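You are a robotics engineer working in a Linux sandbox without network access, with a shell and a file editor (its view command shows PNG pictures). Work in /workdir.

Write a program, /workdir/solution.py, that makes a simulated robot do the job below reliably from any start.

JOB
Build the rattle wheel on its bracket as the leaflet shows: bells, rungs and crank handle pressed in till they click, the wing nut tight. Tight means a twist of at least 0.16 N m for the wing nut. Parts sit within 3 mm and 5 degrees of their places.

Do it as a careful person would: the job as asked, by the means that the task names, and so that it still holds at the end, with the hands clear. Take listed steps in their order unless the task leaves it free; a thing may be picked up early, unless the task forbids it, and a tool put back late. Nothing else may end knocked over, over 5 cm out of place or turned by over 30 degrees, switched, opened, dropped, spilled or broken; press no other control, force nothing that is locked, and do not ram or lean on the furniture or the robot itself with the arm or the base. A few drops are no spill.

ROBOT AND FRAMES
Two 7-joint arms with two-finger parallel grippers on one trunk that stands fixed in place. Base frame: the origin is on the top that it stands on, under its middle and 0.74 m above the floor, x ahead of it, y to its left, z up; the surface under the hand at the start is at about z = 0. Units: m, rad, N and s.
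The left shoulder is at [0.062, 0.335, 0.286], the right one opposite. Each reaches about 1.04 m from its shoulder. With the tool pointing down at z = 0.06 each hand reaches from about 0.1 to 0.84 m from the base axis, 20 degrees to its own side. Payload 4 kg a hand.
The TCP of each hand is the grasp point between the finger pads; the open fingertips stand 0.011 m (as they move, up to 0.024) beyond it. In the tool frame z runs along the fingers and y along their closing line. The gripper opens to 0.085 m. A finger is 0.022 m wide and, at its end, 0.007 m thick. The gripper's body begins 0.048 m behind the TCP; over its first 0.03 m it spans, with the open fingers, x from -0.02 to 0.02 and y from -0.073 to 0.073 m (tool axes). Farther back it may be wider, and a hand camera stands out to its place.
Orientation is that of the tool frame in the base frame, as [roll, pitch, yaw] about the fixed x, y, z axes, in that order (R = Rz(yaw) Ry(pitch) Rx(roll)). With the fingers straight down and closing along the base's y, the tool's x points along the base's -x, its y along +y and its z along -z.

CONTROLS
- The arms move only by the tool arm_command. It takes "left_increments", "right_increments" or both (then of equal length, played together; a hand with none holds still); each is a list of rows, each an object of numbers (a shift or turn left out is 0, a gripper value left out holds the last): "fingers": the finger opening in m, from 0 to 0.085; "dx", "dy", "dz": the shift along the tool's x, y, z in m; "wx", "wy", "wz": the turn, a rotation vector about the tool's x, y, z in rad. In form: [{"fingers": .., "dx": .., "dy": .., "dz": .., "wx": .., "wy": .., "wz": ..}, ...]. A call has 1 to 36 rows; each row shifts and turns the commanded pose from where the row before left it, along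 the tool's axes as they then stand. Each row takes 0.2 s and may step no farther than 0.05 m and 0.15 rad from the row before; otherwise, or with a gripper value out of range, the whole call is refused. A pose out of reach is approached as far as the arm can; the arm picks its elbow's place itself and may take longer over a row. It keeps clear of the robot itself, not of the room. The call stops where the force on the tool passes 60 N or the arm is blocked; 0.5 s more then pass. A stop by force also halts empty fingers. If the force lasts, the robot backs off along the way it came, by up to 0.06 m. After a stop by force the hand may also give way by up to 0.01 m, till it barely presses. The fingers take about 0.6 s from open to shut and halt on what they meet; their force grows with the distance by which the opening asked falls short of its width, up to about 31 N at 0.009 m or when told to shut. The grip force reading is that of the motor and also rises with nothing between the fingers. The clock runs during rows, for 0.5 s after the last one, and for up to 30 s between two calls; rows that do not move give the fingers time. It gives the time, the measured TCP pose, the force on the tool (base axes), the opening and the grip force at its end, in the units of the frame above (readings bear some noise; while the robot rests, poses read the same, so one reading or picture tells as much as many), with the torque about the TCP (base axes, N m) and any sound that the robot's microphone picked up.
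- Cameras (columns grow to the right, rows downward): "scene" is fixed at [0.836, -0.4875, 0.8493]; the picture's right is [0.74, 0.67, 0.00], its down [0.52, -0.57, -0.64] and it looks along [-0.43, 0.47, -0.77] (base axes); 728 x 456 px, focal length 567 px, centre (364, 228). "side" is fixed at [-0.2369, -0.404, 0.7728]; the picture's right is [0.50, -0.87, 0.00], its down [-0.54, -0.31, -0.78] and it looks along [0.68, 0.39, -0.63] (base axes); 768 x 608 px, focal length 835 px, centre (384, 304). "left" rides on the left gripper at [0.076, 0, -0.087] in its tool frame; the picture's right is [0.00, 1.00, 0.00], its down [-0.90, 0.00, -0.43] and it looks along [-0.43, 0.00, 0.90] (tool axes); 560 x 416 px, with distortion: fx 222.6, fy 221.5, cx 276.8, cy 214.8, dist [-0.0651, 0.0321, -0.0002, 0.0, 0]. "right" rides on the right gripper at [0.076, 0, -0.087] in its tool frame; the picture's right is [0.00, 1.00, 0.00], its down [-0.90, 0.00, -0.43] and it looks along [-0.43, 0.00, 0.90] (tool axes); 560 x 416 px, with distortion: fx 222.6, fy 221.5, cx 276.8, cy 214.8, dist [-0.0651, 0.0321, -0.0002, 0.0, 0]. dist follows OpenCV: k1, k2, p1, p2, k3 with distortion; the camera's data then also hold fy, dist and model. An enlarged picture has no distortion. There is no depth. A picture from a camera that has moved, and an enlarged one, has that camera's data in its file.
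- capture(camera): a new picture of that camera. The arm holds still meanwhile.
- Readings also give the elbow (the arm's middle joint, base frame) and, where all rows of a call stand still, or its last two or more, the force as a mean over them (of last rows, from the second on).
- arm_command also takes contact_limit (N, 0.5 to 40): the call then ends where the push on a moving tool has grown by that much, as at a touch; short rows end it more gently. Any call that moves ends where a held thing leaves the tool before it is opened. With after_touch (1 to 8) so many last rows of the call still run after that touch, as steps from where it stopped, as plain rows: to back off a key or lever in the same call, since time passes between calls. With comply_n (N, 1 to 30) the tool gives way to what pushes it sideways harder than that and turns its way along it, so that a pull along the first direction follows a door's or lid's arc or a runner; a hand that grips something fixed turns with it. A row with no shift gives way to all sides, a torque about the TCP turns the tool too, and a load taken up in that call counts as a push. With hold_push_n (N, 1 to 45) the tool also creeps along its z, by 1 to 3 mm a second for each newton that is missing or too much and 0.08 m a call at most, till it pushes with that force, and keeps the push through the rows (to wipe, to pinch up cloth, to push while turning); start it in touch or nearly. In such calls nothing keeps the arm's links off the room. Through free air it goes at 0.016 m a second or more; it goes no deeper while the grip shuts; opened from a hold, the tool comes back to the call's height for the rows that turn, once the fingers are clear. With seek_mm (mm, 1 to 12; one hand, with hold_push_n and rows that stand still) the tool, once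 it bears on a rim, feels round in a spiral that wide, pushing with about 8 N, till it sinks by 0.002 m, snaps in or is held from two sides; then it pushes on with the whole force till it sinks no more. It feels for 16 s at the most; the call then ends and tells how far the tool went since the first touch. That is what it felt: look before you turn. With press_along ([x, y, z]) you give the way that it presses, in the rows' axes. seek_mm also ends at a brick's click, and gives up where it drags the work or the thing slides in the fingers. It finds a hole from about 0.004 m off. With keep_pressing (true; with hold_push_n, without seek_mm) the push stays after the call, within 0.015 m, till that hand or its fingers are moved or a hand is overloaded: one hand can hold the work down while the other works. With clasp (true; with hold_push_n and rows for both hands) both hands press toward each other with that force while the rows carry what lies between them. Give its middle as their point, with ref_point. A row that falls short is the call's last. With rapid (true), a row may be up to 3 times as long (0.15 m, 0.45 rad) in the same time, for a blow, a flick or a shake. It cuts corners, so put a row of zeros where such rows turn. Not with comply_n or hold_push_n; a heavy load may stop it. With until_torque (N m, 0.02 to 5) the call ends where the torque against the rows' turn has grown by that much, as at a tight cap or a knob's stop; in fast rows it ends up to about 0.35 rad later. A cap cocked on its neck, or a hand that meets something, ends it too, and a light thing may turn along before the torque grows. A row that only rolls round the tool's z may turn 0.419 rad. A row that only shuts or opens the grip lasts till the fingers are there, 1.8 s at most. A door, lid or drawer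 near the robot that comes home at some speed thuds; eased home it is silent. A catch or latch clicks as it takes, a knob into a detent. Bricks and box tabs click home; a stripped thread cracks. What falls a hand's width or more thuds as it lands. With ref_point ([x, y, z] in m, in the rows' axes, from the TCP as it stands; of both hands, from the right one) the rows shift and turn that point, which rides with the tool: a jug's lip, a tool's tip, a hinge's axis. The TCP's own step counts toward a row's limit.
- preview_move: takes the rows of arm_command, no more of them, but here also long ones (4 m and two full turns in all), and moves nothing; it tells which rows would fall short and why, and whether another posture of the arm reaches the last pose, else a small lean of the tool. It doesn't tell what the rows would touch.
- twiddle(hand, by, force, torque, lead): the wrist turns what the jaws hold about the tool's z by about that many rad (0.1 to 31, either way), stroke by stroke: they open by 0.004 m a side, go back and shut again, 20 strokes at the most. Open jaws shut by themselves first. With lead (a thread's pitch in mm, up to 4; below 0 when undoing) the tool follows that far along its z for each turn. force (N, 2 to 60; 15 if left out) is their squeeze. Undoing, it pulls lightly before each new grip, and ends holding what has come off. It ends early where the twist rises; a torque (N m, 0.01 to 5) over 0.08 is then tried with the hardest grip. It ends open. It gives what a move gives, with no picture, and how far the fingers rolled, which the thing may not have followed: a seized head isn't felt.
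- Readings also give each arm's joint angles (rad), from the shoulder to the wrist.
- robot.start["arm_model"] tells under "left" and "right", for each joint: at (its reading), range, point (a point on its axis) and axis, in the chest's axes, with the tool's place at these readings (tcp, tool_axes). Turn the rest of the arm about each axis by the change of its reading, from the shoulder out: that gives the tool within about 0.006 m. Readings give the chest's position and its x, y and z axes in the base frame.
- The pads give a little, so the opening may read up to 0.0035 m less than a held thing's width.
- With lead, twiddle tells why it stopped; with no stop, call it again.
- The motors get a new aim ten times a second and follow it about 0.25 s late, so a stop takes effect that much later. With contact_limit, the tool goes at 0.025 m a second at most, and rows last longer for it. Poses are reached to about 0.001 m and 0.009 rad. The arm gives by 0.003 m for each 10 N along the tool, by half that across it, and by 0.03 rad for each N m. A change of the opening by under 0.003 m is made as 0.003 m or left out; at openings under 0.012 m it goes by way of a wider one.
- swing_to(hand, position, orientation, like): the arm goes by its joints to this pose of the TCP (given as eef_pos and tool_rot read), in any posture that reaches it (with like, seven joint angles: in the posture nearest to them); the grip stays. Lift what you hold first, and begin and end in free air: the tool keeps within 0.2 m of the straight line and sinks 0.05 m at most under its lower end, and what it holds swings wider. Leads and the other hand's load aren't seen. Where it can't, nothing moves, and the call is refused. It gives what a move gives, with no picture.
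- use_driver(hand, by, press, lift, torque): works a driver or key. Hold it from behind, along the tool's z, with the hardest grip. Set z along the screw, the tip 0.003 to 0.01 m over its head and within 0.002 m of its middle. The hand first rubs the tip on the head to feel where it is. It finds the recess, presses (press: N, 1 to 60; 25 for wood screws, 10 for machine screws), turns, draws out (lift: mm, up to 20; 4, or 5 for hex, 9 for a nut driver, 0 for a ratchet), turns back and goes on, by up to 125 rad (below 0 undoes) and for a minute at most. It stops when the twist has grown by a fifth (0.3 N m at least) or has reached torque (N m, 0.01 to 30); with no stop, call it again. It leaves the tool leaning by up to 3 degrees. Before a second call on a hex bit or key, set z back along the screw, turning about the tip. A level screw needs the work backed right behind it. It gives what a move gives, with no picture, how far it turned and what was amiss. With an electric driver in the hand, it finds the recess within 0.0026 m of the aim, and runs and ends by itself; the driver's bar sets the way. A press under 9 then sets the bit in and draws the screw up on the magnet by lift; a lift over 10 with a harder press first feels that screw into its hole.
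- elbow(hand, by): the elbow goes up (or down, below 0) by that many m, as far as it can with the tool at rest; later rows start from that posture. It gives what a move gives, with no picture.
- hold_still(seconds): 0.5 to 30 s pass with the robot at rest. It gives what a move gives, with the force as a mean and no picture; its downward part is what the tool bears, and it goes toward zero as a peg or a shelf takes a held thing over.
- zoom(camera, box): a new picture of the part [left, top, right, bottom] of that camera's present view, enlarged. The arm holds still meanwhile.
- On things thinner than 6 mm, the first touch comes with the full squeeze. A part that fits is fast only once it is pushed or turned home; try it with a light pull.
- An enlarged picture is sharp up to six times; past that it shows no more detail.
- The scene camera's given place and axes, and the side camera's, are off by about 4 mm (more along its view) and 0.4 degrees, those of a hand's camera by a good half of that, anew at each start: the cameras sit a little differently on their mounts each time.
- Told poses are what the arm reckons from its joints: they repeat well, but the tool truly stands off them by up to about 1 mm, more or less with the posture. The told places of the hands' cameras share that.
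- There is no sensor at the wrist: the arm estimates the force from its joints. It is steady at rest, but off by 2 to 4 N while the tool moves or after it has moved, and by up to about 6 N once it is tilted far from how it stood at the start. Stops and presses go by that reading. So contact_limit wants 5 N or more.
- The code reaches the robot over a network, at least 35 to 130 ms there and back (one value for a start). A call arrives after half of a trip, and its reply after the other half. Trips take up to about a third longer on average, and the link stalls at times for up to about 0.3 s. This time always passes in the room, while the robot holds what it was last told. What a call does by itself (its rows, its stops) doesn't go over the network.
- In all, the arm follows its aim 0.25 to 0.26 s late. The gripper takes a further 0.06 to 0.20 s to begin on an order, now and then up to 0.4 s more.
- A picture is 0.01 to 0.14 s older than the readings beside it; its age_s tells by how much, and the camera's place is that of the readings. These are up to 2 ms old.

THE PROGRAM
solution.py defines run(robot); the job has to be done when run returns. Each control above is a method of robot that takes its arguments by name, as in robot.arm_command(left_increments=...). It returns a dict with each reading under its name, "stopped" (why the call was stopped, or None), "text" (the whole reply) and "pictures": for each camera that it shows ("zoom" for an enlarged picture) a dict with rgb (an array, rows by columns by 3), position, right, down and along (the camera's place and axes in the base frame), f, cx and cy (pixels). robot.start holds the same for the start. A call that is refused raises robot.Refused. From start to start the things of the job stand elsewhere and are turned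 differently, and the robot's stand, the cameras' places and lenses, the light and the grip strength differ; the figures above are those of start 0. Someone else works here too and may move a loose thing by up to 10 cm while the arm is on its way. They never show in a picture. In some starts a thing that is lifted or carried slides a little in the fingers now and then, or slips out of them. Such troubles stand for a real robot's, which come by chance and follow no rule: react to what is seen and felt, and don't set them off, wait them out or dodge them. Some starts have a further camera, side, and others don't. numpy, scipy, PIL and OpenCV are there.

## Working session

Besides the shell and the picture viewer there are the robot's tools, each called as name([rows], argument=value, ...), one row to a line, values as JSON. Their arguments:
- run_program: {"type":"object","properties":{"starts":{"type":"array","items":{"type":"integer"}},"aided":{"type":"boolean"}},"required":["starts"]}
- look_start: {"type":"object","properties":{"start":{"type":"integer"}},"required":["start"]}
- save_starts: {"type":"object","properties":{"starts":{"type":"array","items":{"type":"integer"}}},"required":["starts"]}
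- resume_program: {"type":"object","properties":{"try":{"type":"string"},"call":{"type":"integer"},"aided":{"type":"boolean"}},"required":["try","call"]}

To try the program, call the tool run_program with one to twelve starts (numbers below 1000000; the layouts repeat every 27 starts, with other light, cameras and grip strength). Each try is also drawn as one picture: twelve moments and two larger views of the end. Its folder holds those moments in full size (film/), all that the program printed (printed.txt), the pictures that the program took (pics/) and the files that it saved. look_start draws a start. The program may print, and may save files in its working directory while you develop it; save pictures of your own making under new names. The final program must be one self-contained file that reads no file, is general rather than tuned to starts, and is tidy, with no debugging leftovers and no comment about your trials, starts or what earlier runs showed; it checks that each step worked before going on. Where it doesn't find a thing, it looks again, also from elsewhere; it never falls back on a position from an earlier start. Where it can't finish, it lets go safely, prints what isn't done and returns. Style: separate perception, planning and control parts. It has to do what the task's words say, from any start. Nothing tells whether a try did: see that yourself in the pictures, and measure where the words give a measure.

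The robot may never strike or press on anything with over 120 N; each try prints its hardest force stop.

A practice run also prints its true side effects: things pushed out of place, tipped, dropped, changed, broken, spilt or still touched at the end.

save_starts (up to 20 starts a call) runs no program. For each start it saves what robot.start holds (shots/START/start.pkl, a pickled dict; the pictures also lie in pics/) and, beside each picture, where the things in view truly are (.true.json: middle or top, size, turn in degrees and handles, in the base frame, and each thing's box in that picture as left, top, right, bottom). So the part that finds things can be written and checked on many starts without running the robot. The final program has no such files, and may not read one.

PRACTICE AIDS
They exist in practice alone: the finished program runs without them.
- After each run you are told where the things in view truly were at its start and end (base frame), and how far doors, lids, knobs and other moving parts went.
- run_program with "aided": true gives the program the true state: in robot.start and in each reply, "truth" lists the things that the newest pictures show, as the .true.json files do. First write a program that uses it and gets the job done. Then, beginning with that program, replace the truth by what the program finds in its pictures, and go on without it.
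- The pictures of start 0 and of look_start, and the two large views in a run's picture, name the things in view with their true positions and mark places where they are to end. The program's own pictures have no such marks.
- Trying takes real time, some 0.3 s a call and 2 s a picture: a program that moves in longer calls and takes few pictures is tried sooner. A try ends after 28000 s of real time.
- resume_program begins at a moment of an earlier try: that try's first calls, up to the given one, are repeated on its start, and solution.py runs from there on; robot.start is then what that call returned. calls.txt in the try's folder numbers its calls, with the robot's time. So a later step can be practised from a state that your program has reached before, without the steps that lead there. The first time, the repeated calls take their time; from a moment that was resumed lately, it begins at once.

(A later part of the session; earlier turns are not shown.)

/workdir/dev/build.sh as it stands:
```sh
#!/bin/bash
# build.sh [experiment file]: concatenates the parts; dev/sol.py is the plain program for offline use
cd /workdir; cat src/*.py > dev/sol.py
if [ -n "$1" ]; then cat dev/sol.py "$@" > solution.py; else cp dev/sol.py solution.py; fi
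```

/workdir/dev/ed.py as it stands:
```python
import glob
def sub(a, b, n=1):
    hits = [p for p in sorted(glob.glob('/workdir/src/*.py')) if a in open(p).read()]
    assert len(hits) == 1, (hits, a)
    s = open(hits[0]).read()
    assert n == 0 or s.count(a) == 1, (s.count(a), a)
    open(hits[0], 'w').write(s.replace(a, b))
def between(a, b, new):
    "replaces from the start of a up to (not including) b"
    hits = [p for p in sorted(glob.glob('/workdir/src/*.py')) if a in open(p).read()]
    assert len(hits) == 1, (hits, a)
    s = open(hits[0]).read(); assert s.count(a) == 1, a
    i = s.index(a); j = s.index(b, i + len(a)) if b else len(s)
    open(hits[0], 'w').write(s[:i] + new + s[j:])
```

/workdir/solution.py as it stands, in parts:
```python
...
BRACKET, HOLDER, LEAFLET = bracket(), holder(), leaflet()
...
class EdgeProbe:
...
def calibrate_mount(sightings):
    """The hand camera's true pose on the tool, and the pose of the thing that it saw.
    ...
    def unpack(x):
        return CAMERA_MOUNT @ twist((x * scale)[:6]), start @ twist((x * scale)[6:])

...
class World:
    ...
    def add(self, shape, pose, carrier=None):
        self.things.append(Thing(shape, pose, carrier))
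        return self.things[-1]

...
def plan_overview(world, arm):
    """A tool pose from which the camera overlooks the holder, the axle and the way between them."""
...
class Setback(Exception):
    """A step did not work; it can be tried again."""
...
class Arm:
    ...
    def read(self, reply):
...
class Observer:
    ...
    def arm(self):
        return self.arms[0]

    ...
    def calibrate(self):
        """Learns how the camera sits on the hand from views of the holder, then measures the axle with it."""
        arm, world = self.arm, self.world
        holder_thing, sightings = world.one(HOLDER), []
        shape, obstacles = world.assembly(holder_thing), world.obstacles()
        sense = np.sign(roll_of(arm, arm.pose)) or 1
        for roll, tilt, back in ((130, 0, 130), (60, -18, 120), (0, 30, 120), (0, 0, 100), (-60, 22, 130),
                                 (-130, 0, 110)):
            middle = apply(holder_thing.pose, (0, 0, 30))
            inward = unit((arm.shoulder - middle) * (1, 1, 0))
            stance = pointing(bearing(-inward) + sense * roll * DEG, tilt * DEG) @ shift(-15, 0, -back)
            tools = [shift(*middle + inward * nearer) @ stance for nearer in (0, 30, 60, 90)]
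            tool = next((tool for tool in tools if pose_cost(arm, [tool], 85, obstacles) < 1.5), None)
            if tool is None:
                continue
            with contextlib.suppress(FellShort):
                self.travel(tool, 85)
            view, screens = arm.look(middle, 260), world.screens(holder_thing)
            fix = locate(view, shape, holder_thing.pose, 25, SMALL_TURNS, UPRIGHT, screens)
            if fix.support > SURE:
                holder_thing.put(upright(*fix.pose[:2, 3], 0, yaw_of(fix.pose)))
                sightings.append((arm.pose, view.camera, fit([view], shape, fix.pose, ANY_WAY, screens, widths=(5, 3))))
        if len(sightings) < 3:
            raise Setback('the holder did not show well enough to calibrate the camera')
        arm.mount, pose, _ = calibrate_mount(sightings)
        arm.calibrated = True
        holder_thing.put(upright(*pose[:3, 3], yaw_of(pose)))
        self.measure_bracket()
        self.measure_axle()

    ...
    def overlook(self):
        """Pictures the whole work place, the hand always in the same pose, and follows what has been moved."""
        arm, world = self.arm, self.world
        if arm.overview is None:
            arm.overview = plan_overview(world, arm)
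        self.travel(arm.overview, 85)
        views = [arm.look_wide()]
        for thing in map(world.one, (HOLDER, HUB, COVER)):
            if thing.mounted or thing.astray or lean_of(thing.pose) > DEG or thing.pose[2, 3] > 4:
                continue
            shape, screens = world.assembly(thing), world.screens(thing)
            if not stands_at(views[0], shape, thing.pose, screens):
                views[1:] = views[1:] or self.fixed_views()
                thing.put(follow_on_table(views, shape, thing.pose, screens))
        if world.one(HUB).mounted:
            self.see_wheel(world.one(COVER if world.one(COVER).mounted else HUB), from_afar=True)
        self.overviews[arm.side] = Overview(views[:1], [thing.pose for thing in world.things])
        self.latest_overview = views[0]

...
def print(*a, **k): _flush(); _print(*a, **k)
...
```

```bash
cd /workdir && sed -n 76,400p src/10_geometry.py; cat src/20_models.py
```

```text
def lean_of(pose):
    """The angle between a pose's z and the vertical."""
    return float(np.arccos(np.clip(pose[2, 2], -1, 1)))


def apart(a, b):
    """The level distance of two poses."""
    return float(np.linalg.norm(a[:2, 3] - b[:2, 3]))


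def wrap(angle, period=TURN):
    return (angle + period / 2) % period - period / 2


def unit(vectors):
    return vectors / np.maximum(np.linalg.norm(vectors, axis=-1, keepdims=True), 1e-12)


class Solids:
    """A set of boxes and cylinders, to tell what hides a point and what is in the way."""

    def __init__(self, items=()):
        self.items = list(items)  # (pose of the middle, half sizes, is a cylinder)

    @staticmethod
    def box(x, y, z):
        low, high = np.sort(np.array([x, y, z], float)).T
        return Solids([(shift(*(low + high) / 2), (high - low) / 2, False)])

    @staticmethod
    def cylinder(radius, z):
        return Solids([(shift(z=np.mean(z)), np.array([radius, radius, np.ptp(z) / 2]), True)])

    def __add__(self, other):
        return Solids(self.items + other.items)

    def moved(self, pose):
        return Solids((pose @ middle, half, curved) for middle, half, curved in self.items)

    def gaps(self, points, far=30.0):
        """How far each point (columns) is from each solid (rows): below 0 inside, `far` at the most."""
        result = np.full((len(self.items), len(points)), float(far))
        for row, (middle, half, curved) in zip(result, self.items):
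            offsets = points - middle[:3, 3]
            near = np.einsum('ij,ij->i', offsets, offsets) < (np.linalg.norm(half) + far) ** 2
            if not near.any():
                continue
            local = np.abs(offsets[near] @ middle[:3, :3])
            if curved:
                beyond = np.c_[np.hypot(local[:, 0], local[:, 1]) - half[0], local[:, 2] - half[2]]
            else:
                beyond = local - half
            row[near] = np.minimum(far, np.linalg.norm(np.maximum(beyond, 0), axis=1) + np.minimum(beyond.max(1), 0))
        return result

    def hide(self, eye, points, slack=0.15):
        """Which of the points the solids hide from the eye."""
        if not self.items or not len(points):
            return np.zeros(len(points), bool)
        middles, half, curved = (np.array(column) for column in zip(*self.items))
        half = np.maximum(half - slack, 1e-3)[:, None]
        start = np.einsum('mi,mij->mj', eye - middles[:, :3, 3], middles[:, :3, :3])[:, None]
        ray = (points - eye) @ middles[:, :3, :3]
        ray[np.abs(ray) < 1e-9] = 1e-9
        one, other = (-half - start) / ray, (half - start) / ray
        enter, leave = np.minimum(one, other).max(2), np.maximum(one, other).min(2)
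        a = (ray[..., :2] ** 2).sum(2)
        b = (ray[..., :2] * start[..., :2]).sum(2)
        square = b * b - a * ((start[..., :2] ** 2).sum(2) - half[..., 0] ** 2)
        root = np.sqrt(np.maximum(square, 0))
        enter = np.where(curved[:, None], np.maximum(enter, (-b - root) / a), enter)
        leave = np.where(curved[:, None], np.minimum(leave, (-b + root) / a), leave)
        return ((enter < leave) & (enter < 1) & (leave > 0)).any(0)

    def surface(self, step):
        """Points on the solids' surfaces."""
        clouds = [np.zeros((0, 3))]
        for middle, half, curved in self.items:
            axes = [np.linspace(-h, h, int(np.ceil(2 * h / step)) + 1) for h in half]
            if curved:
                angles = np.linspace(0, TURN, max(8, int(TURN * half[0] / step)), endpoint=False)
                ring = np.c_[np.cos(angles), np.sin(angles)]
                layers = [(half[0], z) for z in axes[2]]
                layers += [(r, z) for r in np.arange(0, half[0] - step / 2, step) for z in axes[2][[0, -1]]]
                cloud = np.vstack([np.c_[r * ring, np.full(len(ring), z)] for r, z in layers])
            else:
                cloud = np.stack(np.meshgrid(*axes), -1).reshape(-1, 3)
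                cloud = cloud[(np.abs(cloud) > half - 1e-6).any(1)]
            clouds.append(apply(middle, cloud))
        return np.vstack(clouds)


class Lathe:
    """A turned surface. Its profile of (radius, height) runs with the material on its left."""

    def __init__(self, *profile):
        self.profile = np.array(profile, float)
        along = np.diff(self.profile, axis=0)
        self.lengths = np.linalg.norm(along, axis=1)
        self.normals = unit(along)[:, ::-1] * [1, -1]

    def edges(self, eye, step):
        """Points and directions of the outline and the creases that show to the eye."""
        range_, toward = max(np.hypot(eye[0], eye[1]), 1e-6), bearing(eye)
        points, directions = [np.zeros((0, 3))], [np.zeros((0, 3))]
        for (r, z), before, after in zip(self.profile[1:-1], self.normals, self.normals[1:]):
            angles = np.linspace(0, TURN, max(10, int(TURN * r / step)), endpoint=False)
            sight = np.c_[range_ * np.cos(angles) - r, np.full(len(angles), eye[2] - z)]
            front_before, front_after = sight @ before > 0, sight @ after > 0
            convex = before[0] * after[1] - before[1] * after[0] > 0
            shown = (convex & (front_before != front_after)) | (front_before & front_after & (before @ after < 0.5))
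            angles = angles[shown] + toward
            points.append(np.c_[r * np.cos(angles), r * np.sin(angles), np.full(len(angles), z)])
            directions.append(np.c_[-np.sin(angles), np.cos(angles), np.zeros(len(angles))])
        for a, b, normal, length in zip(self.profile, self.profile[1:], self.normals, self.lengths):
            cosine = (a[0] - normal[1] * (eye[2] - a[1]) / max(normal[0], 1e-6)) / range_
            count = int(round(length / step))
            if normal[0] < 0.05 or abs(cosine) >= 1 or not count:
                continue
            r, z = (a + (b - a) * (np.arange(count)[:, None] + 0.5) / count).T
            for angle in toward + np.arccos(cosine) * np.array([1, -1]):
                out = np.array([np.cos(angle), np.sin(angle)])
                points.append(np.c_[r[:, None] * out, z])
                directions.append(np.tile(np.r_[-normal[1] * out, normal[0]], (count, 1)))
        return np.vstack(points), np.vstack(directions)


class Outline:
    """Straight edges through a row of corners."""

    def __init__(self, corners, closed=True):
        corners = np.array(corners, float)
        self.corners = np.vstack([corners, corners[:1]]) if closed else corners

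    def edges(self, eye, step):
        along = np.diff(self.corners, axis=0)
        ends = np.r_[0, np.cumsum(np.linalg.norm(along, axis=1))]
        count = max(2, int(ends[-1] / step))
        spots = (np.arange(count) + 0.5) / count * ends[-1]
        side = np.searchsorted(ends, spots) - 1
        directions = unit(along)[side]
        return self.corners[side] + directions * (spots - ends[side])[:, None], directions


class Shape:
    """A rigid thing: the pieces whose edges can be seen, and the solids that fill it."""

    def __init__(self, name, pieces, solids, level, hull=None):
        self.name = name
        self.pieces = [p if isinstance(p, tuple) else (p, np.eye(4)) for p in pieces]
        self.solids = solids  # lies within the thing
        self.hull = hull or solids  # holds the thing
        self.level = level  # the height at which most of its edges lie
        self.cloud = self.hull.surface(5.0)
        self.radius, self.height = np.hypot(*self.cloud[:, :2].T).max(), self.cloud[:, 2].max()

    def edges(self, pose, eye, step):
        points, directions = [], []
        for piece, place in self.pieces:
            at = pose @ place
            p, d = piece.edges(apply(inverse(at), eye), step)
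            points.append(apply(at, p))
            directions.append(d @ at[:3, :3].T)
        return np.vstack(points), np.vstack(directions)

    def joined(self, others):
        """This shape with others, given as (shape, pose in this one's frame), as one thing."""
        pieces, solids = list(self.pieces), self.solids
        for other, place in others:
            pieces += [(piece, place @ at) for piece, at in other.pieces]
            solids = solids + other.solids.moved(place)
        return Shape(self.name, pieces, solids, self.level)


# ======================================================================================
# The things of the job. Each has its origin in the middle of its underside.
# ======================================================================================

AXLE_TOP = 130.0
AXLE_SHOULDER = 121.5  # where the thread ends
RUNG_CIRCLE, BELL_CIRCLE = 44.0, 26.0
HOLE_ANGLES = [(30 + 60 * k) * DEG for k in range(6)]  # a disc's x axis runs through its pegs
BALL = 18.0  # the height of the middle of a bell's ball
CRANK_FROM_EYE = -60 * DEG  # the leaflet's view from above
LEAFLET_FACE = shift(y=-96.5) @ about('x', 60 * DEG)


def stack(*cylinders):
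    return sum((Solids.cylinder(radius, (low, high)) for radius, low, high in cylinders), Solids())


def hole(radius, z):
    return Lathe((radius + 1, z), (radius, z), (radius, z - 1))


def ring(name, radius, height):
    side = Lathe((4.4, 1), (4.4, 0), (radius, 0), (radius, height), (4.4, height), (4.4, height - 1))
    return Shape(name, [side], stack((radius, 0, height)), height)


def peg(radius, foot, top):
    side = Lathe((radius + 1, foot), (radius, foot), (radius, top - 0.8), (radius - 0.8, top), (0, top))
    return Shape('peg', [side], stack((radius - 0.3, foot, top)), top)


def disc(name, thickness, boss, height, bore):
    side = Lathe((0, 0), (57, 0), (58, 1), (58, thickness - 1), (57, thickness), (boss, thickness),
                 (boss, height - 1), (boss - 1, height), (4.4, height), (4.4, height - 1))
    holes = [(hole(bore, thickness), on_circle(RUNG_CIRCLE, angle)) for angle in HOLE_ANGLES]
    solids = stack((57, 0, thickness), (boss - 0.5, thickness, height))
    return Shape(name, [side] + holes, solids, thickness, stack((58, 0, thickness), (boss, thickness, height)))


def bell():
    ball = [(10 * np.cos(a), BALL + 10 * np.sin(a)) for a in np.arange(-52.5, 90, 15) * DEG]
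    belt = [(10.4, 17.4), (10.6, 18), (10.4, 18.6)]
    side = Lathe((0, 0), (6, 0), *ball[:4], *belt, *ball[4:], (0, 28))
    solids = stack((5.9, 0, 26), (8, 12, 24), (9.3, 14.5, 21.5), (10.4, 17.4, 18.6))
    return Shape('bell', [side], solids, BALL, stack((6, 0, 10), (10, 10, 28)))


def wing_nut():
    side = Lathe((4.25, 1), (4.25, 0), (8.4, 0), (8.8, 0.4), (8.8, 9.6), (8.4, 10), (4.25, 10), (4.25, 9))
    wing = Outline([(8.8, 0, 2.1), (12.7, 0, 3.4), (19, 0, 12.6), (17.8, 0, 19), (12.7, 0, 19), (7.2, 0, 10)], False)
    wings = [(wing, about('z', angle) @ shift(y=y)) for angle in (0, np.pi) for y in (-1.7, 1.7)]
    blade = Solids.box((-6, 6), (-1.7, 1.7), (-4.2, 4.2)).moved(shift(13, 0, 10.5) @ about('y', -57 * DEG))
    solids = stack((8.5, 0, 10)) + blade + blade.moved(about('z', np.pi))
    return Shape('wing nut', [side] + wings, solids, 10, stack((8.8, 0, 10)) + Solids.box((-19, 19), (-2, 2), (4, 19)))


def bracket():
    nose = [(61 + 35 * np.cos(a), 35 * np.sin(a), 15.5) for a in np.linspace(-90, 90, 11) * DEG]
    tail = [(-85 - 10 * np.sin(a), side * 25 + 10 * np.cos(a), 15.5)
            for side, start in ((1, 0), (-1, 90)) for a in np.linspace(start, start + 90, 4) * DEG]
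    head = Lathe((5, 16), (4.2, 16), (4.2, 16.6), (3, 17.6), (0, 17.6))
    screws = [(head, shift(x, y)) for x, y in ((-81, 22), (-81, -22), (62, 0))]
    solids = Solids.box((-85, 61), (-34, 34), (0, 15)) + AXLE.solids
    hull = Solids.box((-95, 96), (-35, 35), (0, 17)) + stack((10, 16, 86)).moved(shift(82))
    return Shape('bracket', [Outline(nose + tail)] + screws + AXLE.pieces, solids, 15.5, hull)


def holder():
    top = Outline([(-75, -100, 20), (75, -100, 20), (75, 100, 20), (-75, 100, 20)])
    board = Solids.box((-75, 75), (-100, 100), (0, 19.8))
    pins = [stack((3, 20, 32)).moved(shift(x, y)) for x in (-50, 0, 50) for y in (-75, -25)]
    return Shape('holder', [top], board, 20, sum(pins, board))


def leaflet():
    sheet = Outline([(-210, 0, 0), (210, 0, 0), (210, 306, 0), (-210, 306, 0)])
    rules = [Outline([(-200, y, 0), (200, y, 0)], False) for y in (98, 186, 274)]
    rules += [Outline([(x, low, 0), (x, high, 0)], False)
              for x, low, high in ((-100, 10, 274), (0, 98, 274), (100, 98, 274), (50, 10, 98))]
    solids = Solids.box((-210, 210), (0, 306), (-2, 0)).moved(LEAFLET_FACE)
    hull = Solids.box((-222, 222), (0, 316), (-30, 8)).moved(LEAFLET_FACE)
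    hull += Solids.box((-222, 222), (-100, 105), (0, 8))
    return Shape('leaflet', [(lines, LEAFLET_FACE) for lines in [sheet] + rules], solids, 130, hull)


TABLE = Solids.box((-300, 1500), (-1300, 1300), (-50, 0))
AXLE = Shape('axle', [Lathe((5, 16), (4, 16), (4, AXLE_TOP - 1), (3, AXLE_TOP), (0, AXLE_TOP))],
             stack((4, 16, AXLE_TOP)), AXLE_TOP)
BRACKET, HOLDER, LEAFLET = bracket(), holder(), leaflet()
SPACER, WASHER = ring('spacer', 10, 14), ring('washer', 12, 6)
HUB, COVER = disc('hub disc', 12, 13, 58, 6.15), disc('cover disc', 10, 14, 26, 6.6)
PEGS = {HUB: (peg(2.5, 12, 20), [shift(BELL_CIRCLE), shift(-BELL_CIRCLE)]),
        COVER: (peg(3, 10, 20), [shift(RUNG_CIRCLE)])}
BELL, NUT = bell(), wing_nut()
RUNG = Shape('rung', [Lathe((0, 0), (4.6, 0), (6, 1.4), (6, 62.6), (4.6, 64), (0, 64))],
             stack((5.9, 1, 63)), 50, stack((6, 0, 64)))
CRANK = Shape('crank handle',
              [Lathe((0, 0), (7.5, 0), (7.5, 11), (9.5, 17.3), (9.5, 26.2), (8, 29), (6, 30), (0, 30))],
              stack((7.4, 0, 29), (9.4, 17.5, 26)), 24, stack((7.5, 0, 12), (9.5, 12, 30)))

TWO_ENDED = (RUNG, SPACER, WASHER)  # may go on either way up
LYING = {BELL: 77 * DEG, CRANK: 83.5 * DEG}  # the lean of a part on its side, where that is no right angle


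def end_over_end(shape):
    return shift(z=shape.height) @ about('x', np.pi)


# Where the parts belong: the height on the axle, or (disc, height over its underside, depth of the fit).
SEATS = {SPACER: 16.0, HUB: 30.0, COVER: 88.0, WASHER: 114.0, NUT: 120.5}
SOCKETS = {BELL: (HUB, 12.0, 8.0), RUNG: (HUB, 4.0, 8.0), CRANK: (COVER, 10.0, 10.0)}

# What the holder offers, and where.
HOLDER_SEATS = ([(SPACER, shift(-50, -75, 20)), (WASHER, shift(0, -75, 26)), (NUT, upright(50, -75, 20, 80 * DEG)),
                 (BELL, shift(-50, -25, 20)), (BELL, shift(0, -25, 20)), (CRANK, shift(50, -25, 20))]
                + [(RUNG, shift(x, y, 5)) for y in (25, 75) for x in (-50, 0, 50)])
FULL_HOLDER = HOLDER.joined(HOLDER_SEATS)

# The gripper, in the tool frame.
WRIST_BEHIND_TCP, UPPER_ARM, FOREARM = 309.5, 420.8, 314.3
CAMERA_MOUNT = shift(75.67, 0, -87.2) @ about('z', 90 * DEG) @ about('x', -25.5 * DEG)


def fingertip(gap):
    """How far the fingertips stand beyond the TCP."""
    return np.sqrt(57.5 ** 2 - (gap / 2 - 5.7) ** 2) - 33.2


def fingers(gap):
    half, tip = gap / 2, fingertip(gap)
    finger = (Solids.box((-11, 11), (half, half + 8), (tip - 38, tip))
              + Solids.box((-13.5, 13.5), (half + 4, half + 18), (tip - 48, tip - 24))
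              + Solids.box((-19.5, 19.5), (half + 4, half + 34), (tip - 62, tip - 40))
              + Solids.box((-19.5, 19.5), (10, 62 + half / 4), (-90, tip - 58)))
    return finger + finger.moved(about('z', np.pi))


@functools.lru_cache(maxsize=None)
def hand_cloud(gap):
    """Points on the gripper, its camera, the box on its back and the wrist."""
    body = (Solids.box((-20, 20), (-42, 42), (-100, -48)) + Solids.box((35, 100), (-18, 18), (-135, -80))
            + Solids.box((-57, -30), (-19, 19), (-123, -78)))
    base = stack((40, -140, -96)) + Solids.box((35, 80), (-48, 48), (-190, -134))
    return np.vstack([fingers(gap).surface(6), body.surface(7), base.surface(12), stack((47, -355, -140)).surface(18)])
```

```bash
cd /workdir && cat src/30_perception.py; dev/build.sh; awk 'length>120{print FILENAME": "FNR": "length}' src/*.py; python3 -m pyflakes solution.py; python3 - <<'E'
import re,ast,collections
s=open('/workdir/solution.py').read(); t=ast.parse(s)
names=set()
for n in ast.walk(t):
    if isinstance(n,(ast.FunctionDef,ast.ClassDef)): names.add(n.name)
    if isinstance(n,ast.Name) and isinstance(n.ctx,ast.Store): names.add(n.id)
    if isinstance(n,ast.Attribute) and isinstance(n.ctx,ast.Store): names.add(n.attr)
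    if isinstance(n,ast.alias): names.add((n.asname or n.name))
c=collections.Counter(re.findall(r'\w+',s))
print([n for n in names if c[n]<2])
E
```

```text
# ======================================================================================
# Perception: the things' edges are matched to those in the pictures
# ======================================================================================

Fix = namedtuple('Fix', 'pose support weight count')
NO_FIX = Fix(np.eye(4), 0.0, np.zeros((6, 6)), 0)

# How far a fit may move a thing, along and about the axes of a frame (mm, rad).
ON_ITS_LEVEL = (20, 20, 0, 0, 0, 0.3)
UPRIGHT = (20, 20, 20, 0, 0, 0.3)
ANY_WAY = (20, 20, 20, 0.3, 0.3, 0.3)
SMALL_TURNS = np.arange(-3, 3.1, 1.5) * DEG
CLUTTER = 0.45  # the support that chance edges can give a wrong pose


class View:
    """A picture without distortion, with the pose of the camera that took it."""

    def __init__(self, picture, camera=None, screens=Solids()):
        if camera is None:
            u, _, vt = np.linalg.svd(np.array([picture[axis] for axis in ('right', 'down', 'along')]).T)
            camera = shift(*np.array(picture['position']) * 1000)
            camera[:3, :3] = u @ vt
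        self.camera, self.eye, self.screens = camera, camera[:3, 3], screens
        self.image = cv2.GaussianBlur(np.asarray(picture['rgb'], np.float32), (0, 0), 0.7)
        self.focal = float(picture['f'])
        self.centre = np.array([picture['cx'], picture['cy']], float) - 0.5
        self.size = np.array(self.image.shape[1::-1])
        slope = np.linalg.norm(self.image[1:] - self.image[:-1], axis=2)
        self.grain = max(0.6, float(np.percentile(slope, 30)))

    def in_frame(self, frame):
        """The same view, with the camera's pose told in another frame."""
        other = copy.copy(self)
        other.camera = inverse(frame) @ self.camera
        other.eye = other.camera[:3, 3]
        return other

    def project(self, points):
        local = (points - self.eye) @ self.camera[:3, :3]
        return local[..., :2] / np.maximum(local[..., 2:], 1.0) * self.focal + self.centre

    def holds(self, pixels, border=3):
        return ((pixels > border) & (pixels < self.size - 1 - border)).all(-1)

    def pixel_size(self, point):
        return max((point - self.eye) @ self.camera[:3, 2], 1.0) / self.focal

    def onto_level(self, points, z):
        """Where the lines of sight through the points meet the height z."""
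        rays = points - self.eye
        return self.eye + rays * ((z - self.eye[2]) / np.minimum(rays[..., 2:], -1e-6))

    def sample(self, pixels, image=None):
        return cv2.remap(self.image if image is None else image, np.clip(pixels, -9, 9999).astype(np.float32), None,
                         cv2.INTER_LINEAR, borderMode=cv2.BORDER_REPLICATE)

    def colours(self, points):
        return self.sample(self.project(np.asarray(points, float))[None])[0]

    def visible_edges(self, shape, pose, screens, spacing):
        """The shape's edge points in sight, about `spacing` pixels apart, and their directions."""
        step = spacing * self.pixel_size(apply(pose, (0, 0, shape.level)))
        points, directions = shape.edges(pose, self.eye, step)
        keep = self.holds(self.project(points))
        points, directions = points[keep], directions[keep]
        keep = ~(shape.solids.moved(pose).hide(self.eye, points) | (screens + self.screens).hide(self.eye, points, 0))
        return points[keep], directions[keep]


class EdgeProbe:
    """The picture's edges across each visible edge point of a shape."""

    def __init__(self, view, shape, pose, screens, width):
        self.view = view
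        points, directions = view.visible_edges(shape, pose, screens, 4.0)
        self.local = apply(inverse(pose), points)
        self.pixels = view.project(points)
        along = unit(view.project(points + 0.01 * directions) - self.pixels)
        self.across = along[:, ::-1] * [1, -1]
        steps = np.arange(-width - 1, width + 1.01, 0.5)
        self.offsets = self.strengths = np.zeros((len(points), 1))
        if not len(points):
            return
        line = self.pixels[:, None] + self.across[:, None] * steps[:, None]
        bands = [view.sample(line + along[:, None] * aside) for aside in (-1.5, 0, 1.5)]
        slope = 2 * np.linalg.norm(gaussian_filter1d(sum(bands) / 3, 1.2, axis=1, order=1, mode='nearest'), axis=2)
        askew = np.linalg.norm(bands[2] - bands[0], axis=2)[:, 1:-1] / 3
        before, here, after = slope[:, :-2], slope[:, 1:-1], slope[:, 2:]
        peak = (here > before) & (here >= after) & (askew < 0.5 * here)
        self.offsets = steps[1:-1] + 0.25 * (before - after) / np.minimum(before - 2 * here + after, -1e-6) * peak
        self.strengths = np.where(peak, here ** 2 / (here ** 2 + (2.5 * view.grain) ** 2), 0)

    def match(self, pose, blur):
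        """For a pose: the points, their pixel errors, their weights, and the error per mm of shift."""
        view, points = self.view, apply(pose, self.local)
        pixels = view.project(points)
        errors = ((pixels - self.pixels) * self.across).sum(1)[:, None] - self.offsets
        merit = self.strengths / (1 + (errors / blur) ** 2) ** 2
        best = np.arange(len(points)), merit.argmax(1)
        depth = (points - view.eye) @ view.camera[:3, 2]
        slope = np.c_[self.across * view.focal, -((pixels - view.centre) * self.across).sum(1)] / depth[:, None]
        return points, errors[best], merit[best], slope @ view.camera[:3, :3].T


def fit(views, shape, guess, freedom, screens=Solids(), axes=np.eye(3), widths=(9, 5, 3)):
    """Moves a shape from a guess till its edges lie on those in the views.

    The fix tells the share of its edges that the pictures bear out (support) and the
    information about a shift and turn of the shape along `axes` (weight).
    """
    freedom = np.array(freedom, float)
    free, pose, moved = freedom > 0, guess.copy(), np.zeros(6)
    for width in widths:
        probes = [EdgeProbe(view, shape, pose, screens, width) for view in views]
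        if sum(len(probe.local) for probe in probes) < 12:
            return NO_FIX._replace(pose=guess)
        for blur in np.geomspace(width, width / 2.5, 6):
            points, errors, merits, slopes = map(np.concatenate, zip(*(p.match(pose, blur) for p in probes)))
            rows = np.c_[slopes @ axes, np.cross(points - pose[:3, 3], slopes) @ axes]
            weight = (rows.T * merits) @ rows / blur ** 2
            pull = (rows.T * merits) @ errors / blur ** 2
            prior = 1 / freedom[free] ** 2
            step = np.zeros(6)
            step[free] = -np.linalg.solve(weight[np.ix_(free, free)] + np.diag(prior), pull[free] + prior * moved[free])
            moved += step
            pose[:3, 3] += axes @ step[:3]
            pose[:3, :3] = Rotation.from_rotvec(axes @ step[3:]).as_matrix() @ pose[:3, :3]
    merits = np.concatenate([probe.match(pose, 3.0)[2] for probe in probes])
    return Fix(pose, float(merits.mean()), weight, len(merits))


def evidence(fix):
    """By how much the pictures bear out a fix beyond chance."""
    return (fix.support - CLUTTER) * np.sqrt(fix.count)


def sweep(view, shape, guess, reach, yaws=(0.0,), count=1, screens=Solids()):
    """The likeliest (score, pose) of a shape slid up to `reach` from a guess and turned by the yaws."""
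    middle = apply(guess, (0, 0, shape.level))
    cell = max(view.pixel_size(middle), min(shape.radius / 30, reach / 10))
    stencils = []
    for yaw in yaws:
        pose = shift(*middle) @ about('z', yaw) @ shift(*-middle) @ guess
        points, directions = view.visible_edges(shape, pose, screens, 1.5 * cell / view.pixel_size(middle))
        spots, ahead = view.onto_level(points, middle[2]), view.onto_level(points + 0.01 * directions, middle[2])
        if len(spots) >= 8:
            stencils.append((pose, spots - middle, unit(ahead - spots), np.zeros(len(spots), int)))
    return match_stencils(view, stencils, [middle], cell, reach, count) if stencils else []


def scan(view, shape, middle, reach, levels, yaws, count):
    """As sweep, but far and wide: by the shape's level edges, which look alike wherever it stands."""
    cell = max(2.0, shape.radius / 60)
    points, directions = shape.edges(np.eye(4), np.array([0, 0, 2000.0]), 1.5 * cell)
    misses = np.abs(points[:, 2:] - np.array(levels))
    keep = (misses.min(1) < 1.5) & (np.abs(directions[:, 2]) < 0.01)
    stencils = [(upright(*middle, 0, yaw), apply(about('z', yaw), points[keep]),
                 apply(about('z', yaw), directions[keep]), misses.argmin(1)[keep]) for yaw in yaws]
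    return match_stencils(view, stencils, [np.r_[middle, z] for z in levels], cell, reach, count)


def match_stencils(view, stencils, middles, cell, reach, count):
    """Slides stencils (pose, spots, directions, level of each spot) over the picture redrawn from above."""
    span = int(max(np.abs(spots[:, :2]).max() for _, spots, _, _ in stencils) / cell) + 2
    inner = int(reach / cell) + 1
    fields = [edge_field(view, middle, cell, span + inner) for middle in middles]
    best, which = np.full((2 * inner + 1,) * 2, -1.0, np.float32), np.zeros((2 * inner + 1,) * 2, int)
    for index, (_, spots, along, levels) in enumerate(stencils):
        kernels = np.zeros((len(fields), 2 * span + 1, 2 * span + 1, 2), np.float32)
        columns, rows = np.round(spots[:, :2] / cell).astype(int).T + span
        doubled = np.c_[along[:, 1] ** 2 - along[:, 0] ** 2, -2 * along[:, 0] * along[:, 1]]
        np.add.at(kernels, (levels, rows, columns), doubled / len(spots))
        score = sum(cv2.matchTemplate(field, kernel, cv2.TM_CCORR) for field, kernel in zip(fields, kernels))
        which[score > best] = index
        best = np.maximum(best, score)
    rows, columns = np.nonzero(best == maximum_filter(best, max(3, span // 3)))
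    order = np.argsort(-best[rows, columns])[:count]
    return [(float(best[r, c]), shift((c - inner) * cell, (r - inner) * cell) @ stencils[which[r, c]][0])
            for r, c in zip(rows[order], columns[order])]


def edge_field(view, middle, cell, half):
    """The directions of the picture's edges on a level square, as doubled angles."""
    steps = np.arange(-half, half + 1) * cell
    grid = np.stack(np.meshgrid(steps, steps, [0.0]), -1)[:, :, 0] + middle
    pixels = view.project(grid)
    coarser = cell / view.pixel_size(middle)
    image = cv2.GaussianBlur(view.image, (0, 0), 0.45 * coarser) if coarser > 1.3 else view.image
    plan = view.sample(pixels, image)
    gx, gy = cv2.Scharr(plan, -1, 1, 0) / 32, cv2.Scharr(plan, -1, 0, 1) / 32
    field = np.dstack([(gx * gx - gy * gy).sum(2), (2 * gx * gy).sum(2)])
    power = (gx * gx + gy * gy).sum(2)
    floor = np.maximum((3 * view.grain) ** 2, 0.15 * cv2.dilate(power, np.ones((5, 5), np.uint8)))
    field *= (view.holds(pixels) / (power + floor))[..., None]
    return cv2.GaussianBlur(field.astype(np.float32), (0, 0), 0.7)


def calibrate_mount(sightings):
    """The hand camera's true pose on the tool, and the pose of the thing that it saw.

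    Each sighting is (tool pose, camera pose taken for it, fix); the thing stands on the table.
    """
    whiteners = []
    for tool, _, fix in sightings:
        lever = np.eye(6)
        lever[:3, 3:] = np.cross(np.eye(3), tool[:3, 3] - fix.pose[:3, 3])
        wobble = lever @ np.diag([0.2, 0.2, 0.2, 1e-3, 1e-3, 1e-3]) ** 2 @ lever.T
        spread = np.linalg.inv(fix.weight / 4 + np.diag(1 / np.array(ANY_WAY) ** 2)) + wobble
        whiteners.append(np.linalg.inv(np.linalg.cholesky(spread)))
    first = sightings[0][2].pose
    start = upright(*first[:2, 3], 0, yaw_of(first))
    scale = np.array([2.5, 2.5, 2.5, 0.004, 0.004, 0.004, 50, 50, 1.0, 0.002, 0.002, 1])

    def unpack(x):
        return CAMERA_MOUNT @ twist((x * scale)[:6]), start @ twist((x * scale)[6:])

    def errors(x):
        mount, thing = unpack(x)
        misses = []
        for (tool, camera, fix), whitener in zip(sightings, whiteners):
            expected = camera @ inverse(tool @ mount) @ thing
            misses.append(whitener @ np.r_[expected[:3, 3] - fix.pose[:3, 3],
                                           untwist(expected @ inverse(fix.pose))[3:]])
        return np.concatenate([x] + misses)

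    solution = least_squares(errors, np.zeros(12), loss='soft_l1', f_scale=2.0)
    return unpack(solution.x) + (float(np.sqrt(np.mean(solution.fun[12:] ** 2))),)


def redness(colour):
    return (colour[0] - colour[1]) / (colour[0] + colour[1] + 1)


def face_colour(view, pose, radius, z):
    """The middling colour on a circle about a thing's axis."""
    angles = np.linspace(0, TURN, 24, endpoint=False)
    return np.median(view.colours(apply(pose, np.c_[radius * np.cos(angles), radius * np.sin(angles), [z] * 24])), 0)


def colour_fits(view, shape, pose):
    """The two discs have like edges; the hub is the red one."""
    if shape.name not in (HUB.name, COVER.name):
        return True
    return (redness(face_colour(view, pose, 33, shape.level)) > 0.24) == (shape.name == HUB.name)


def share_in_sight(views, shape, fix):
    steps = [4 * view.pixel_size(apply(fix.pose, (0, 0, shape.level))) for view in views]
    return fix.count / max(sum(len(shape.edges(fix.pose, view.eye, step)[0]) for view, step in zip(views, steps)), 1)


def find_on_table(views, shape, middle, reach, screens=Solids()):
    """Where a large thing may stand within reach of a spot: (score, pose), the likeliest first."""
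    levels, period, step, flips = {
        HUB.name: ([12], 60, 10, 1), COVER.name: ([10], 60, 10, 1), BRACKET.name: ([15.5], 180, 3, 2),
        HOLDER.name: ([20], 180, 3, 2), LEAFLET.name: ([0, 265], 360, 2, 1)}[shape.name]

    freedom = (20, 20, 4, 0, 0, 0.3) if shape is LEAFLET else ON_ITS_LEVEL

    def judge(view, poses):
        fixes = [fit([view], shape, pose, freedom, screens, widths=(8, 4, 3)) for pose in poses]
        fixes = [fix for fix in fixes
                 if share_in_sight([view], shape, fix) > 0.35 and colour_fits(view, shape, fix.pose)
                 and (shape is not LEAFLET or apply(inverse(fix.pose @ LEAFLET_FACE), view.eye)[2] > 100)]
        return sorted(fixes, key=lambda fix: -fix.support)

    found = []
    for view in views:
        poses = [pose for _, pose in scan(view, shape, middle, reach, levels, np.arange(0, period, step) * DEG, 14)]
        for fix in judge(view, [pose @ about('z', flip * np.pi) for pose in poses for flip in range(flips)])[:4]:
            agreeing = []
            for other in views:
                guesses = [pose for _, pose in sweep(other, shape, fix.pose, 22)] + [fix.pose] * (other is view)
                agreeing += [each for each in judge(other, guesses)[:1] if each.support > CLUTTER]
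            if agreeing:
                middling = np.mean([each.pose[:2, 3] for each in agreeing], axis=0)
                found.append((sum(each.support - CLUTTER for each in agreeing),
                              upright(*middling, 0, yaw_of(fix.pose))))
    return sorted(found, key=lambda entry: -entry[0])


def locate(view, shape, guess, reach, yaws, freedom, screens):
    """The best fix of a shape near a guess."""
    best = NO_FIX._replace(pose=guess)
    for _, pose in sweep(view, shape, guess, reach, yaws, 3, screens):
        sight = apply(pose, (0, 0, shape.level)) - view.eye
        for rise in (0, 3, -3) if freedom[2] > 2 else (0,):
            fix = fit([view], shape, shift(*sight * rise / sight[2]) @ pose, freedom, screens)
            best = max(best, fix, key=lambda each: each.support)
            if best.support > 0.8:
                return best
    return best


def stands_at(view, shape, pose, screens):
    fix = locate(view, shape, pose, 10, SMALL_TURNS, ON_ITS_LEVEL, screens)
    return fix.support > 0.6 and share_in_sight([view], shape, fix) > 0.3 and apart(fix.pose, pose) < 6


def follow_on_table(views, shape, pose, screens):
    """The pose of a large thing that someone may have moved since it was last seen."""
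    found = find_on_table(views, shape, pose[:2, 3], 150, screens)
    if not found or found[0][0] < 0.3 or apart(found[0][1], pose) < 10:
        return pose
    return upright(*found[0][1][:2, 3], pose[2, 3], yaw_of(pose) + wrap(yaw_of(found[0][1]) - yaw_of(pose), np.pi))


def turn_to_pegs(view, shape, pose, screens):
    """A disc's pose turned by whole holes till its pegs lie where they show; None if they do not show."""
    peg_shape, places = PEGS[shape]
    screens = screens + shape.solids.moved(pose)
    scores = []
    for turn in range(6 // len(places)):
        fixes = [fit([view], peg_shape, pose @ about('z', turn * 60 * DEG) @ place, (0.3, 0.3, 0, 0, 0, 0), screens,
                     widths=(3,)) for place in places]
        scores.append(max(fix.support for fix in fixes))
    second, first = np.sort(scores)[-2:]
    return pose @ about('z', np.argmax(scores) * 60 * DEG) if first > max(0.4, second + 0.15) else None


def turn_to_riders(view, shape, riders, pose, screens):
    """A wheel's pose, turned by whole holes if its pegs and what it carries show clearly better so."""
    pegs = [(PEGS[shape][0], place) for place in PEGS[shape][1]]
    marks = Shape('marks', [], Solids(), shape.level + 10, shape.hull).joined(pegs + riders)
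    poses = [pose @ about('z', turn * 60 * DEG) for turn in range(6)]
    screens = screens + shape.solids.moved(pose)
    scores = [evidence(fit([view], marks, each, (0.3, 0.3, 0, 0, 0, 0), screens, widths=(3,))) for each in poses]
    return poses[np.argmax(scores)] if max(scores) > max(scores[0], 0) + 1.2 else pose
['AXLE_SHOULDER', '__add__']
python3.13: No module named pyflakes
```

```bash
cd /workdir && cat > tmp/e.py <<'E'
import sys; sys.path.insert(0,'dev')
from ed import *
sub("AXLE_SHOULDER = 121.5  # where the thread ends\n", "")
sub('''    solution = least_squares(errors, np.zeros(12), loss='soft_l1', f_scale=2.0)
    return unpack(solution.x) + (float(np.sqrt(np.mean(solution.fun[12:] ** 2))),)
''', '''    return unpack(least_squares(errors, np.zeros(12), loss='soft_l1', f_scale=2.0).x)
''')
sub("arm.mount, pose, _ = calibrate_mount(sightings)", "arm.mount, pose = calibrate_mount(sightings)")
sub('''        if arm.overview is None:
            arm.overview = plan_overview(world, arm)
''', '''        if arm.overview is None:
            arm.overview = plan_overview(world, arm)
        if arm.overview is None:
            raise Setback('no place in reach to overlook the work from')
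''')
sub('''        HOLDER.name: ([20], 180, 3, 2), LEAFLET.name: ([0, 265], 360, 2, 1)}[shape.name]

''', '''        HOLDER.name: ([20], 180, 3, 2), LEAFLET.name: ([0, 265], 360, 2, 1)}[shape.name]
''')
E
python3 tmp/e.py && dev/build.sh && python3 -c "import ast;ast.parse(open('solution.py').read())" && wc -l solution.py
```

```text
2625 solution.py
```

run_program(starts=[14,15,16])

```text
start 14: the program ran to its end; ended at 3353 s after 1249 calls; force stops 1, the hardest at 76 N; side effects: none; picture: runs/038_start14/film.png
truly, at the start (base frame, m): axle spacer middle [0.577, 0.025, 0.027], turned 95.0 degrees; hub disc middle [0.84, 0.07, 0.029], turned -97.0 degrees; cover disc middle [0.932, -0.098, 0.013], turned -51.0 degrees; nylon washer middle [0.527, 0.021, 0.029], turned 95.0 degrees; spool rung middle [0.585, -0.075, 0.037], turned 95.0 degrees; spool rung middle [0.589, -0.125, 0.037], turned 95.0 degrees; spool rung middle [0.535, -0.079, 0.037], turned 95.0 degrees; spool rung middle [0.539, -0.129, 0.037], turned 95.0 degrees; spool rung middle [0.485, -0.083, 0.037], turned 95.0 degrees; spool rung middle [0.49, -0.133, 0.037], turned 95.0 degrees; brass bell middle [0.581, -0.025, 0.034], turned 95.0 degrees; brass bell middle [0.531, -0.029, 0.034], turned 95.0 degrees; crank handle middle [0.481, -0.033, 0.035], turned 95.0 degrees; wing nut middle [0.477, 0.017, 0.03], turned -95.0 degrees; rattle wheel leaflet middle [0.749, -0.295, 0.133], turned 179.0 degrees; parts holder middle [0.533, -0.054, 0.016], turned -175.0 degrees
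truly, at the end (base frame, m): axle spacer middle [0.7, -0.015, 0.023], turned 15.0 degrees; hub disc middle [0.7, -0.015, 0.059], turned 0.0 degrees; cover disc middle [0.7, -0.015, 0.101], turned -180.0 degrees; nylon washer middle [0.7, -0.015, 0.117], turned 99.0 degrees; spool rung middle [0.722, 0.023, 0.066], turned -91.0 degrees; spool rung middle [0.744, -0.015, 0.066], turned -89.0 degrees; spool rung middle [0.678, -0.053, 0.066], turned -74.0 degrees; spool rung middle [0.678, 0.024, 0.066], turned -74.0 degrees; spool rung middle [0.722, -0.053, 0.066], turned -163.0 degrees; spool rung middle [0.656, -0.015, 0.066], turned -135.0 degrees; brass bell middle [0.678, -0.028, 0.056], turned 32.0 degrees; brass bell middle [0.723, -0.002, 0.056], turned -147.0 degrees; crank handle middle [0.482, -0.033, 0.035], turned 95.0 degrees; wing nut middle [0.819, -0.111, 0.007], turned 96.0 degrees
truly, parts that move: television remote channel key slides from 0 (shut) to 3 (open) mm: -0 at the start, -0 to -0 on the way, -0 at the end
finding the things: the leaflet did not show clearly
wing nut tight: the wing nut does not show on the axle
wing nut tight: the right arm was stopped: stopped in row 19 (right hand): the force on the tool passed its limit at 76 N (the readings are from after the stop); the commanded pose is now the measured one
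wing nut tight: no way to get at the wing nut
wing nut tight: the fingers did not close on the wing nut
Stopped: the wing nut is lost. Not done: wing nut tight, crank handle pressed in, wheel left as shown.

start 15: the program ran to its end; ended at 664 s after 463 calls; force stops 0; side effects: none; picture: runs/038_start15/film.png
truly, at the start (base frame, m): axle spacer middle [0.479, -0.08, 0.027], turned -88.0 degrees; hub disc middle [0.254, -0.123, 0.029], turned 123.0 degrees; cover disc middle [0.259, 0.123, 0.013], turned 3.0 degrees; nylon washer middle [0.529, -0.078, 0.029], turned -88.0 degrees; spool rung middle [0.476, 0.02, 0.037], turned -88.0 degrees; spool rung middle [0.475, 0.07, 0.037], turned -88.0 degrees; spool rung middle [0.526, 0.022, 0.037], turned -88.0 degrees; spool rung middle [0.525, 0.072, 0.037], turned -88.0 degrees; spool rung middle [0.576, 0.023, 0.037], turned -88.0 degrees; spool rung middle [0.575, 0.073, 0.037], turned -88.0 degrees; brass bell middle [0.478, -0.03, 0.034], turned -88.0 degrees; brass bell middle [0.527, -0.028, 0.034], turned -88.0 degrees; crank handle middle [0.578, -0.027, 0.035], turned -88.0 degrees; wing nut middle [0.579, -0.077, 0.03], turned 82.0 degrees; rattle wheel leaflet middle [0.423, 0.32, 0.133], turned -4.0 degrees; parts holder middle [0.527, -0.003, 0.016], turned 2.0 degrees
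truly, at the end (base frame, m): axle spacer middle [0.4, 0.015, 0.023], turned -66.0 degrees; hub disc middle [0.4, 0.015, 0.059], turned 179.0 degrees; cover disc middle [0.4, 0.015, 0.101], turned -1.0 degrees; nylon washer middle [0.4, 0.015, 0.117], turned -76.0 degrees; spool rung middle [0.421, -0.024, 0.066], turned 29.0 degrees; spool rung middle [0.378, 0.053, 0.066], turned -33.0 degrees; spool rung middle [0.443, 0.014, 0.066], turned -26.0 degrees; spool rung middle [0.356, 0.016, 0.066], turned -30.0 degrees; spool rung middle [0.422, 0.052, 0.066], turned -77.0 degrees; spool rung middle [0.377, -0.023, 0.066], turned -29.0 degrees; brass bell middle [0.422, 0.027, 0.056], turned -20.0 degrees; brass bell middle [0.377, 0.002, 0.056], turned -134.0 degrees; crank handle middle [0.438, 0.036, 0.113], turned -75.0 degrees; wing nut middle [0.4, 0.015, 0.13], turned 105.0 degrees; rattle wheel leaflet middle [0.423, 0.32, 0.133], turned -4.0 degrees

start 16: the program ran to its end; ended at 626 s after 453 calls; force stops 0; side effects: none; picture: runs/038_start16/film.png
truly, at the start (base frame, m): axle spacer middle [0.462, -0.11, 0.027], turned -90.0 degrees; hub disc middle [0.091, -0.182, 0.029], turned -88.0 degrees; cover disc middle [0.423, -0.237, 0.013], turned 3.0 degrees; nylon washer middle [0.512, -0.11, 0.029], turned -90.0 degrees; spool rung middle [0.461, -0.01, 0.037], turned -90.0 degrees; spool rung middle [0.461, 0.04, 0.037], turned -90.0 degrees; spool rung middle [0.511, -0.01, 0.037], turned -90.0 degrees; spool rung middle [0.511, 0.04, 0.037], turned -90.0 degrees; spool rung middle [0.561, -0.01, 0.037], turned -90.0 degrees; spool rung middle [0.561, 0.04, 0.037], turned -90.0 degrees; brass bell middle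 [0.461, -0.06, 0.034], turned -90.0 degrees; brass bell middle [0.511, -0.06, 0.034], turned -90.0 degrees; crank handle middle [0.561, -0.06, 0.035], turned -90.0 degrees; wing nut middle [0.562, -0.11, 0.03], turned 80.0 degrees; rattle wheel leaflet middle [0.36, 0.185, 0.133], turned 2.0 degrees; parts holder middle [0.511, -0.035, 0.016], turned 0.0 degrees
truly, at the end (base frame, m): axle spacer middle [0.35, -0.035, 0.023], turned -71.0 degrees; hub disc middle [0.35, -0.035, 0.059], turned 0.0 degrees; cover disc middle [0.35, -0.035, 0.101], turned 0.0 degrees; nylon washer middle [0.35, -0.035, 0.117], turned -106.0 degrees; spool rung middle [0.372, -0.074, 0.066], turned -46.0 degrees; spool rung middle [0.328, 0.003, 0.066], turned -44.0 degrees; spool rung middle [0.394, -0.036, 0.066], turned -34.0 degrees; spool rung middle [0.306, -0.035, 0.066], turned -30.0 degrees; spool rung middle [0.328, -0.073, 0.066], turned -93.0 degrees; spool rung middle [0.372, 0.003, 0.066], turned -28.0 degrees; brass bell middle [0.327, -0.048, 0.056], turned 27.0 degrees; brass bell middle [0.372, -0.023, 0.056], turned 33.0 degrees; crank handle middle [0.388, -0.013, 0.113], turned -149.0 degrees; wing nut middle [0.35, -0.035, 0.13], turned 104.0 degrees; rattle wheel leaflet middle [0.36, 0.185, 0.133], turned 2.0 degrees
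```

```bash
cd /workdir; ls runs/038_start14 runs/038_start14/film; ls runs/038_start14/pics | grep -c png; head -3 runs/038_start14/calls.txt; grep -n "hold_still\|swing\|capture" runs/038_start14/calls.txt | head -40; ls runs/038_start14/pics | sed -n 1,8p
```

```text
runs/038_start14:
calls.txt
film
film.png
pics
printed.txt
solution.py

runs/038_start14/film:
00_0s.png
01_82s.png
02_181s.png
03_293s.png
04_458s.png
05_920s.png
06_1150s.png
07_1580s.png
08_1881s.png
09_2298s.png
10_3035s.png
11_3353s.png
425
1 20.5 s arm_command
2 22.9 s arm_command
3 23.6 s arm_command
7:7 30.1 s capture
8:8 30.2 s capture
17:17 82.4 s swing_to
18:18 82.5 s capture
19:19 82.5 s capture
57:57 140.2 s capture
58:58 140.3 s capture
62:62 154.4 s swing_to
401:401 618.2 s swing_to
415:415 669.0 s swing_to
427:427 711.9 s swing_to
428:428 711.9 s capture
429:429 712.0 s capture
438:438 742.8 s swing_to
447:447 776.0 s swing_to
458:458 819.0 s swing_to
477:477 890.5 s swing_to
486:486 926.4 s swing_to
491:491 943.5 s swing_to
496:496 956.4 s swing_to
501:501 979.5 s swing_to
529:529 1082.6 s swing_to
571:571 1229.0 s swing_to
583:583 1256.7 s swing_to
589:589 1283.5 s swing_to
654:654 1485.4 s swing_to
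662:662 1509.3 s swing_to
667:667 1528.1 s swing_to
687:687 1594.4 s swing_to
688:688 1594.5 s capture
689:689 1594.5 s capture
698:698 1627.2 s swing_to
709:709 1669.9 s swing_to
728:728 1735.5 s swing_to
762:762 1858.4 s swing_to
795:795 1960.5 s swing_to
796:796 1960.6 s capture
797:797 1960.6 s capture
801:801 1975.5 s swing_to
815:815 2020.5 s swing_to
000_left.json
000_left.png
000_right.json
000_right.png
000_scene.json
000_scene.png
000_side.json
000_side.png
```

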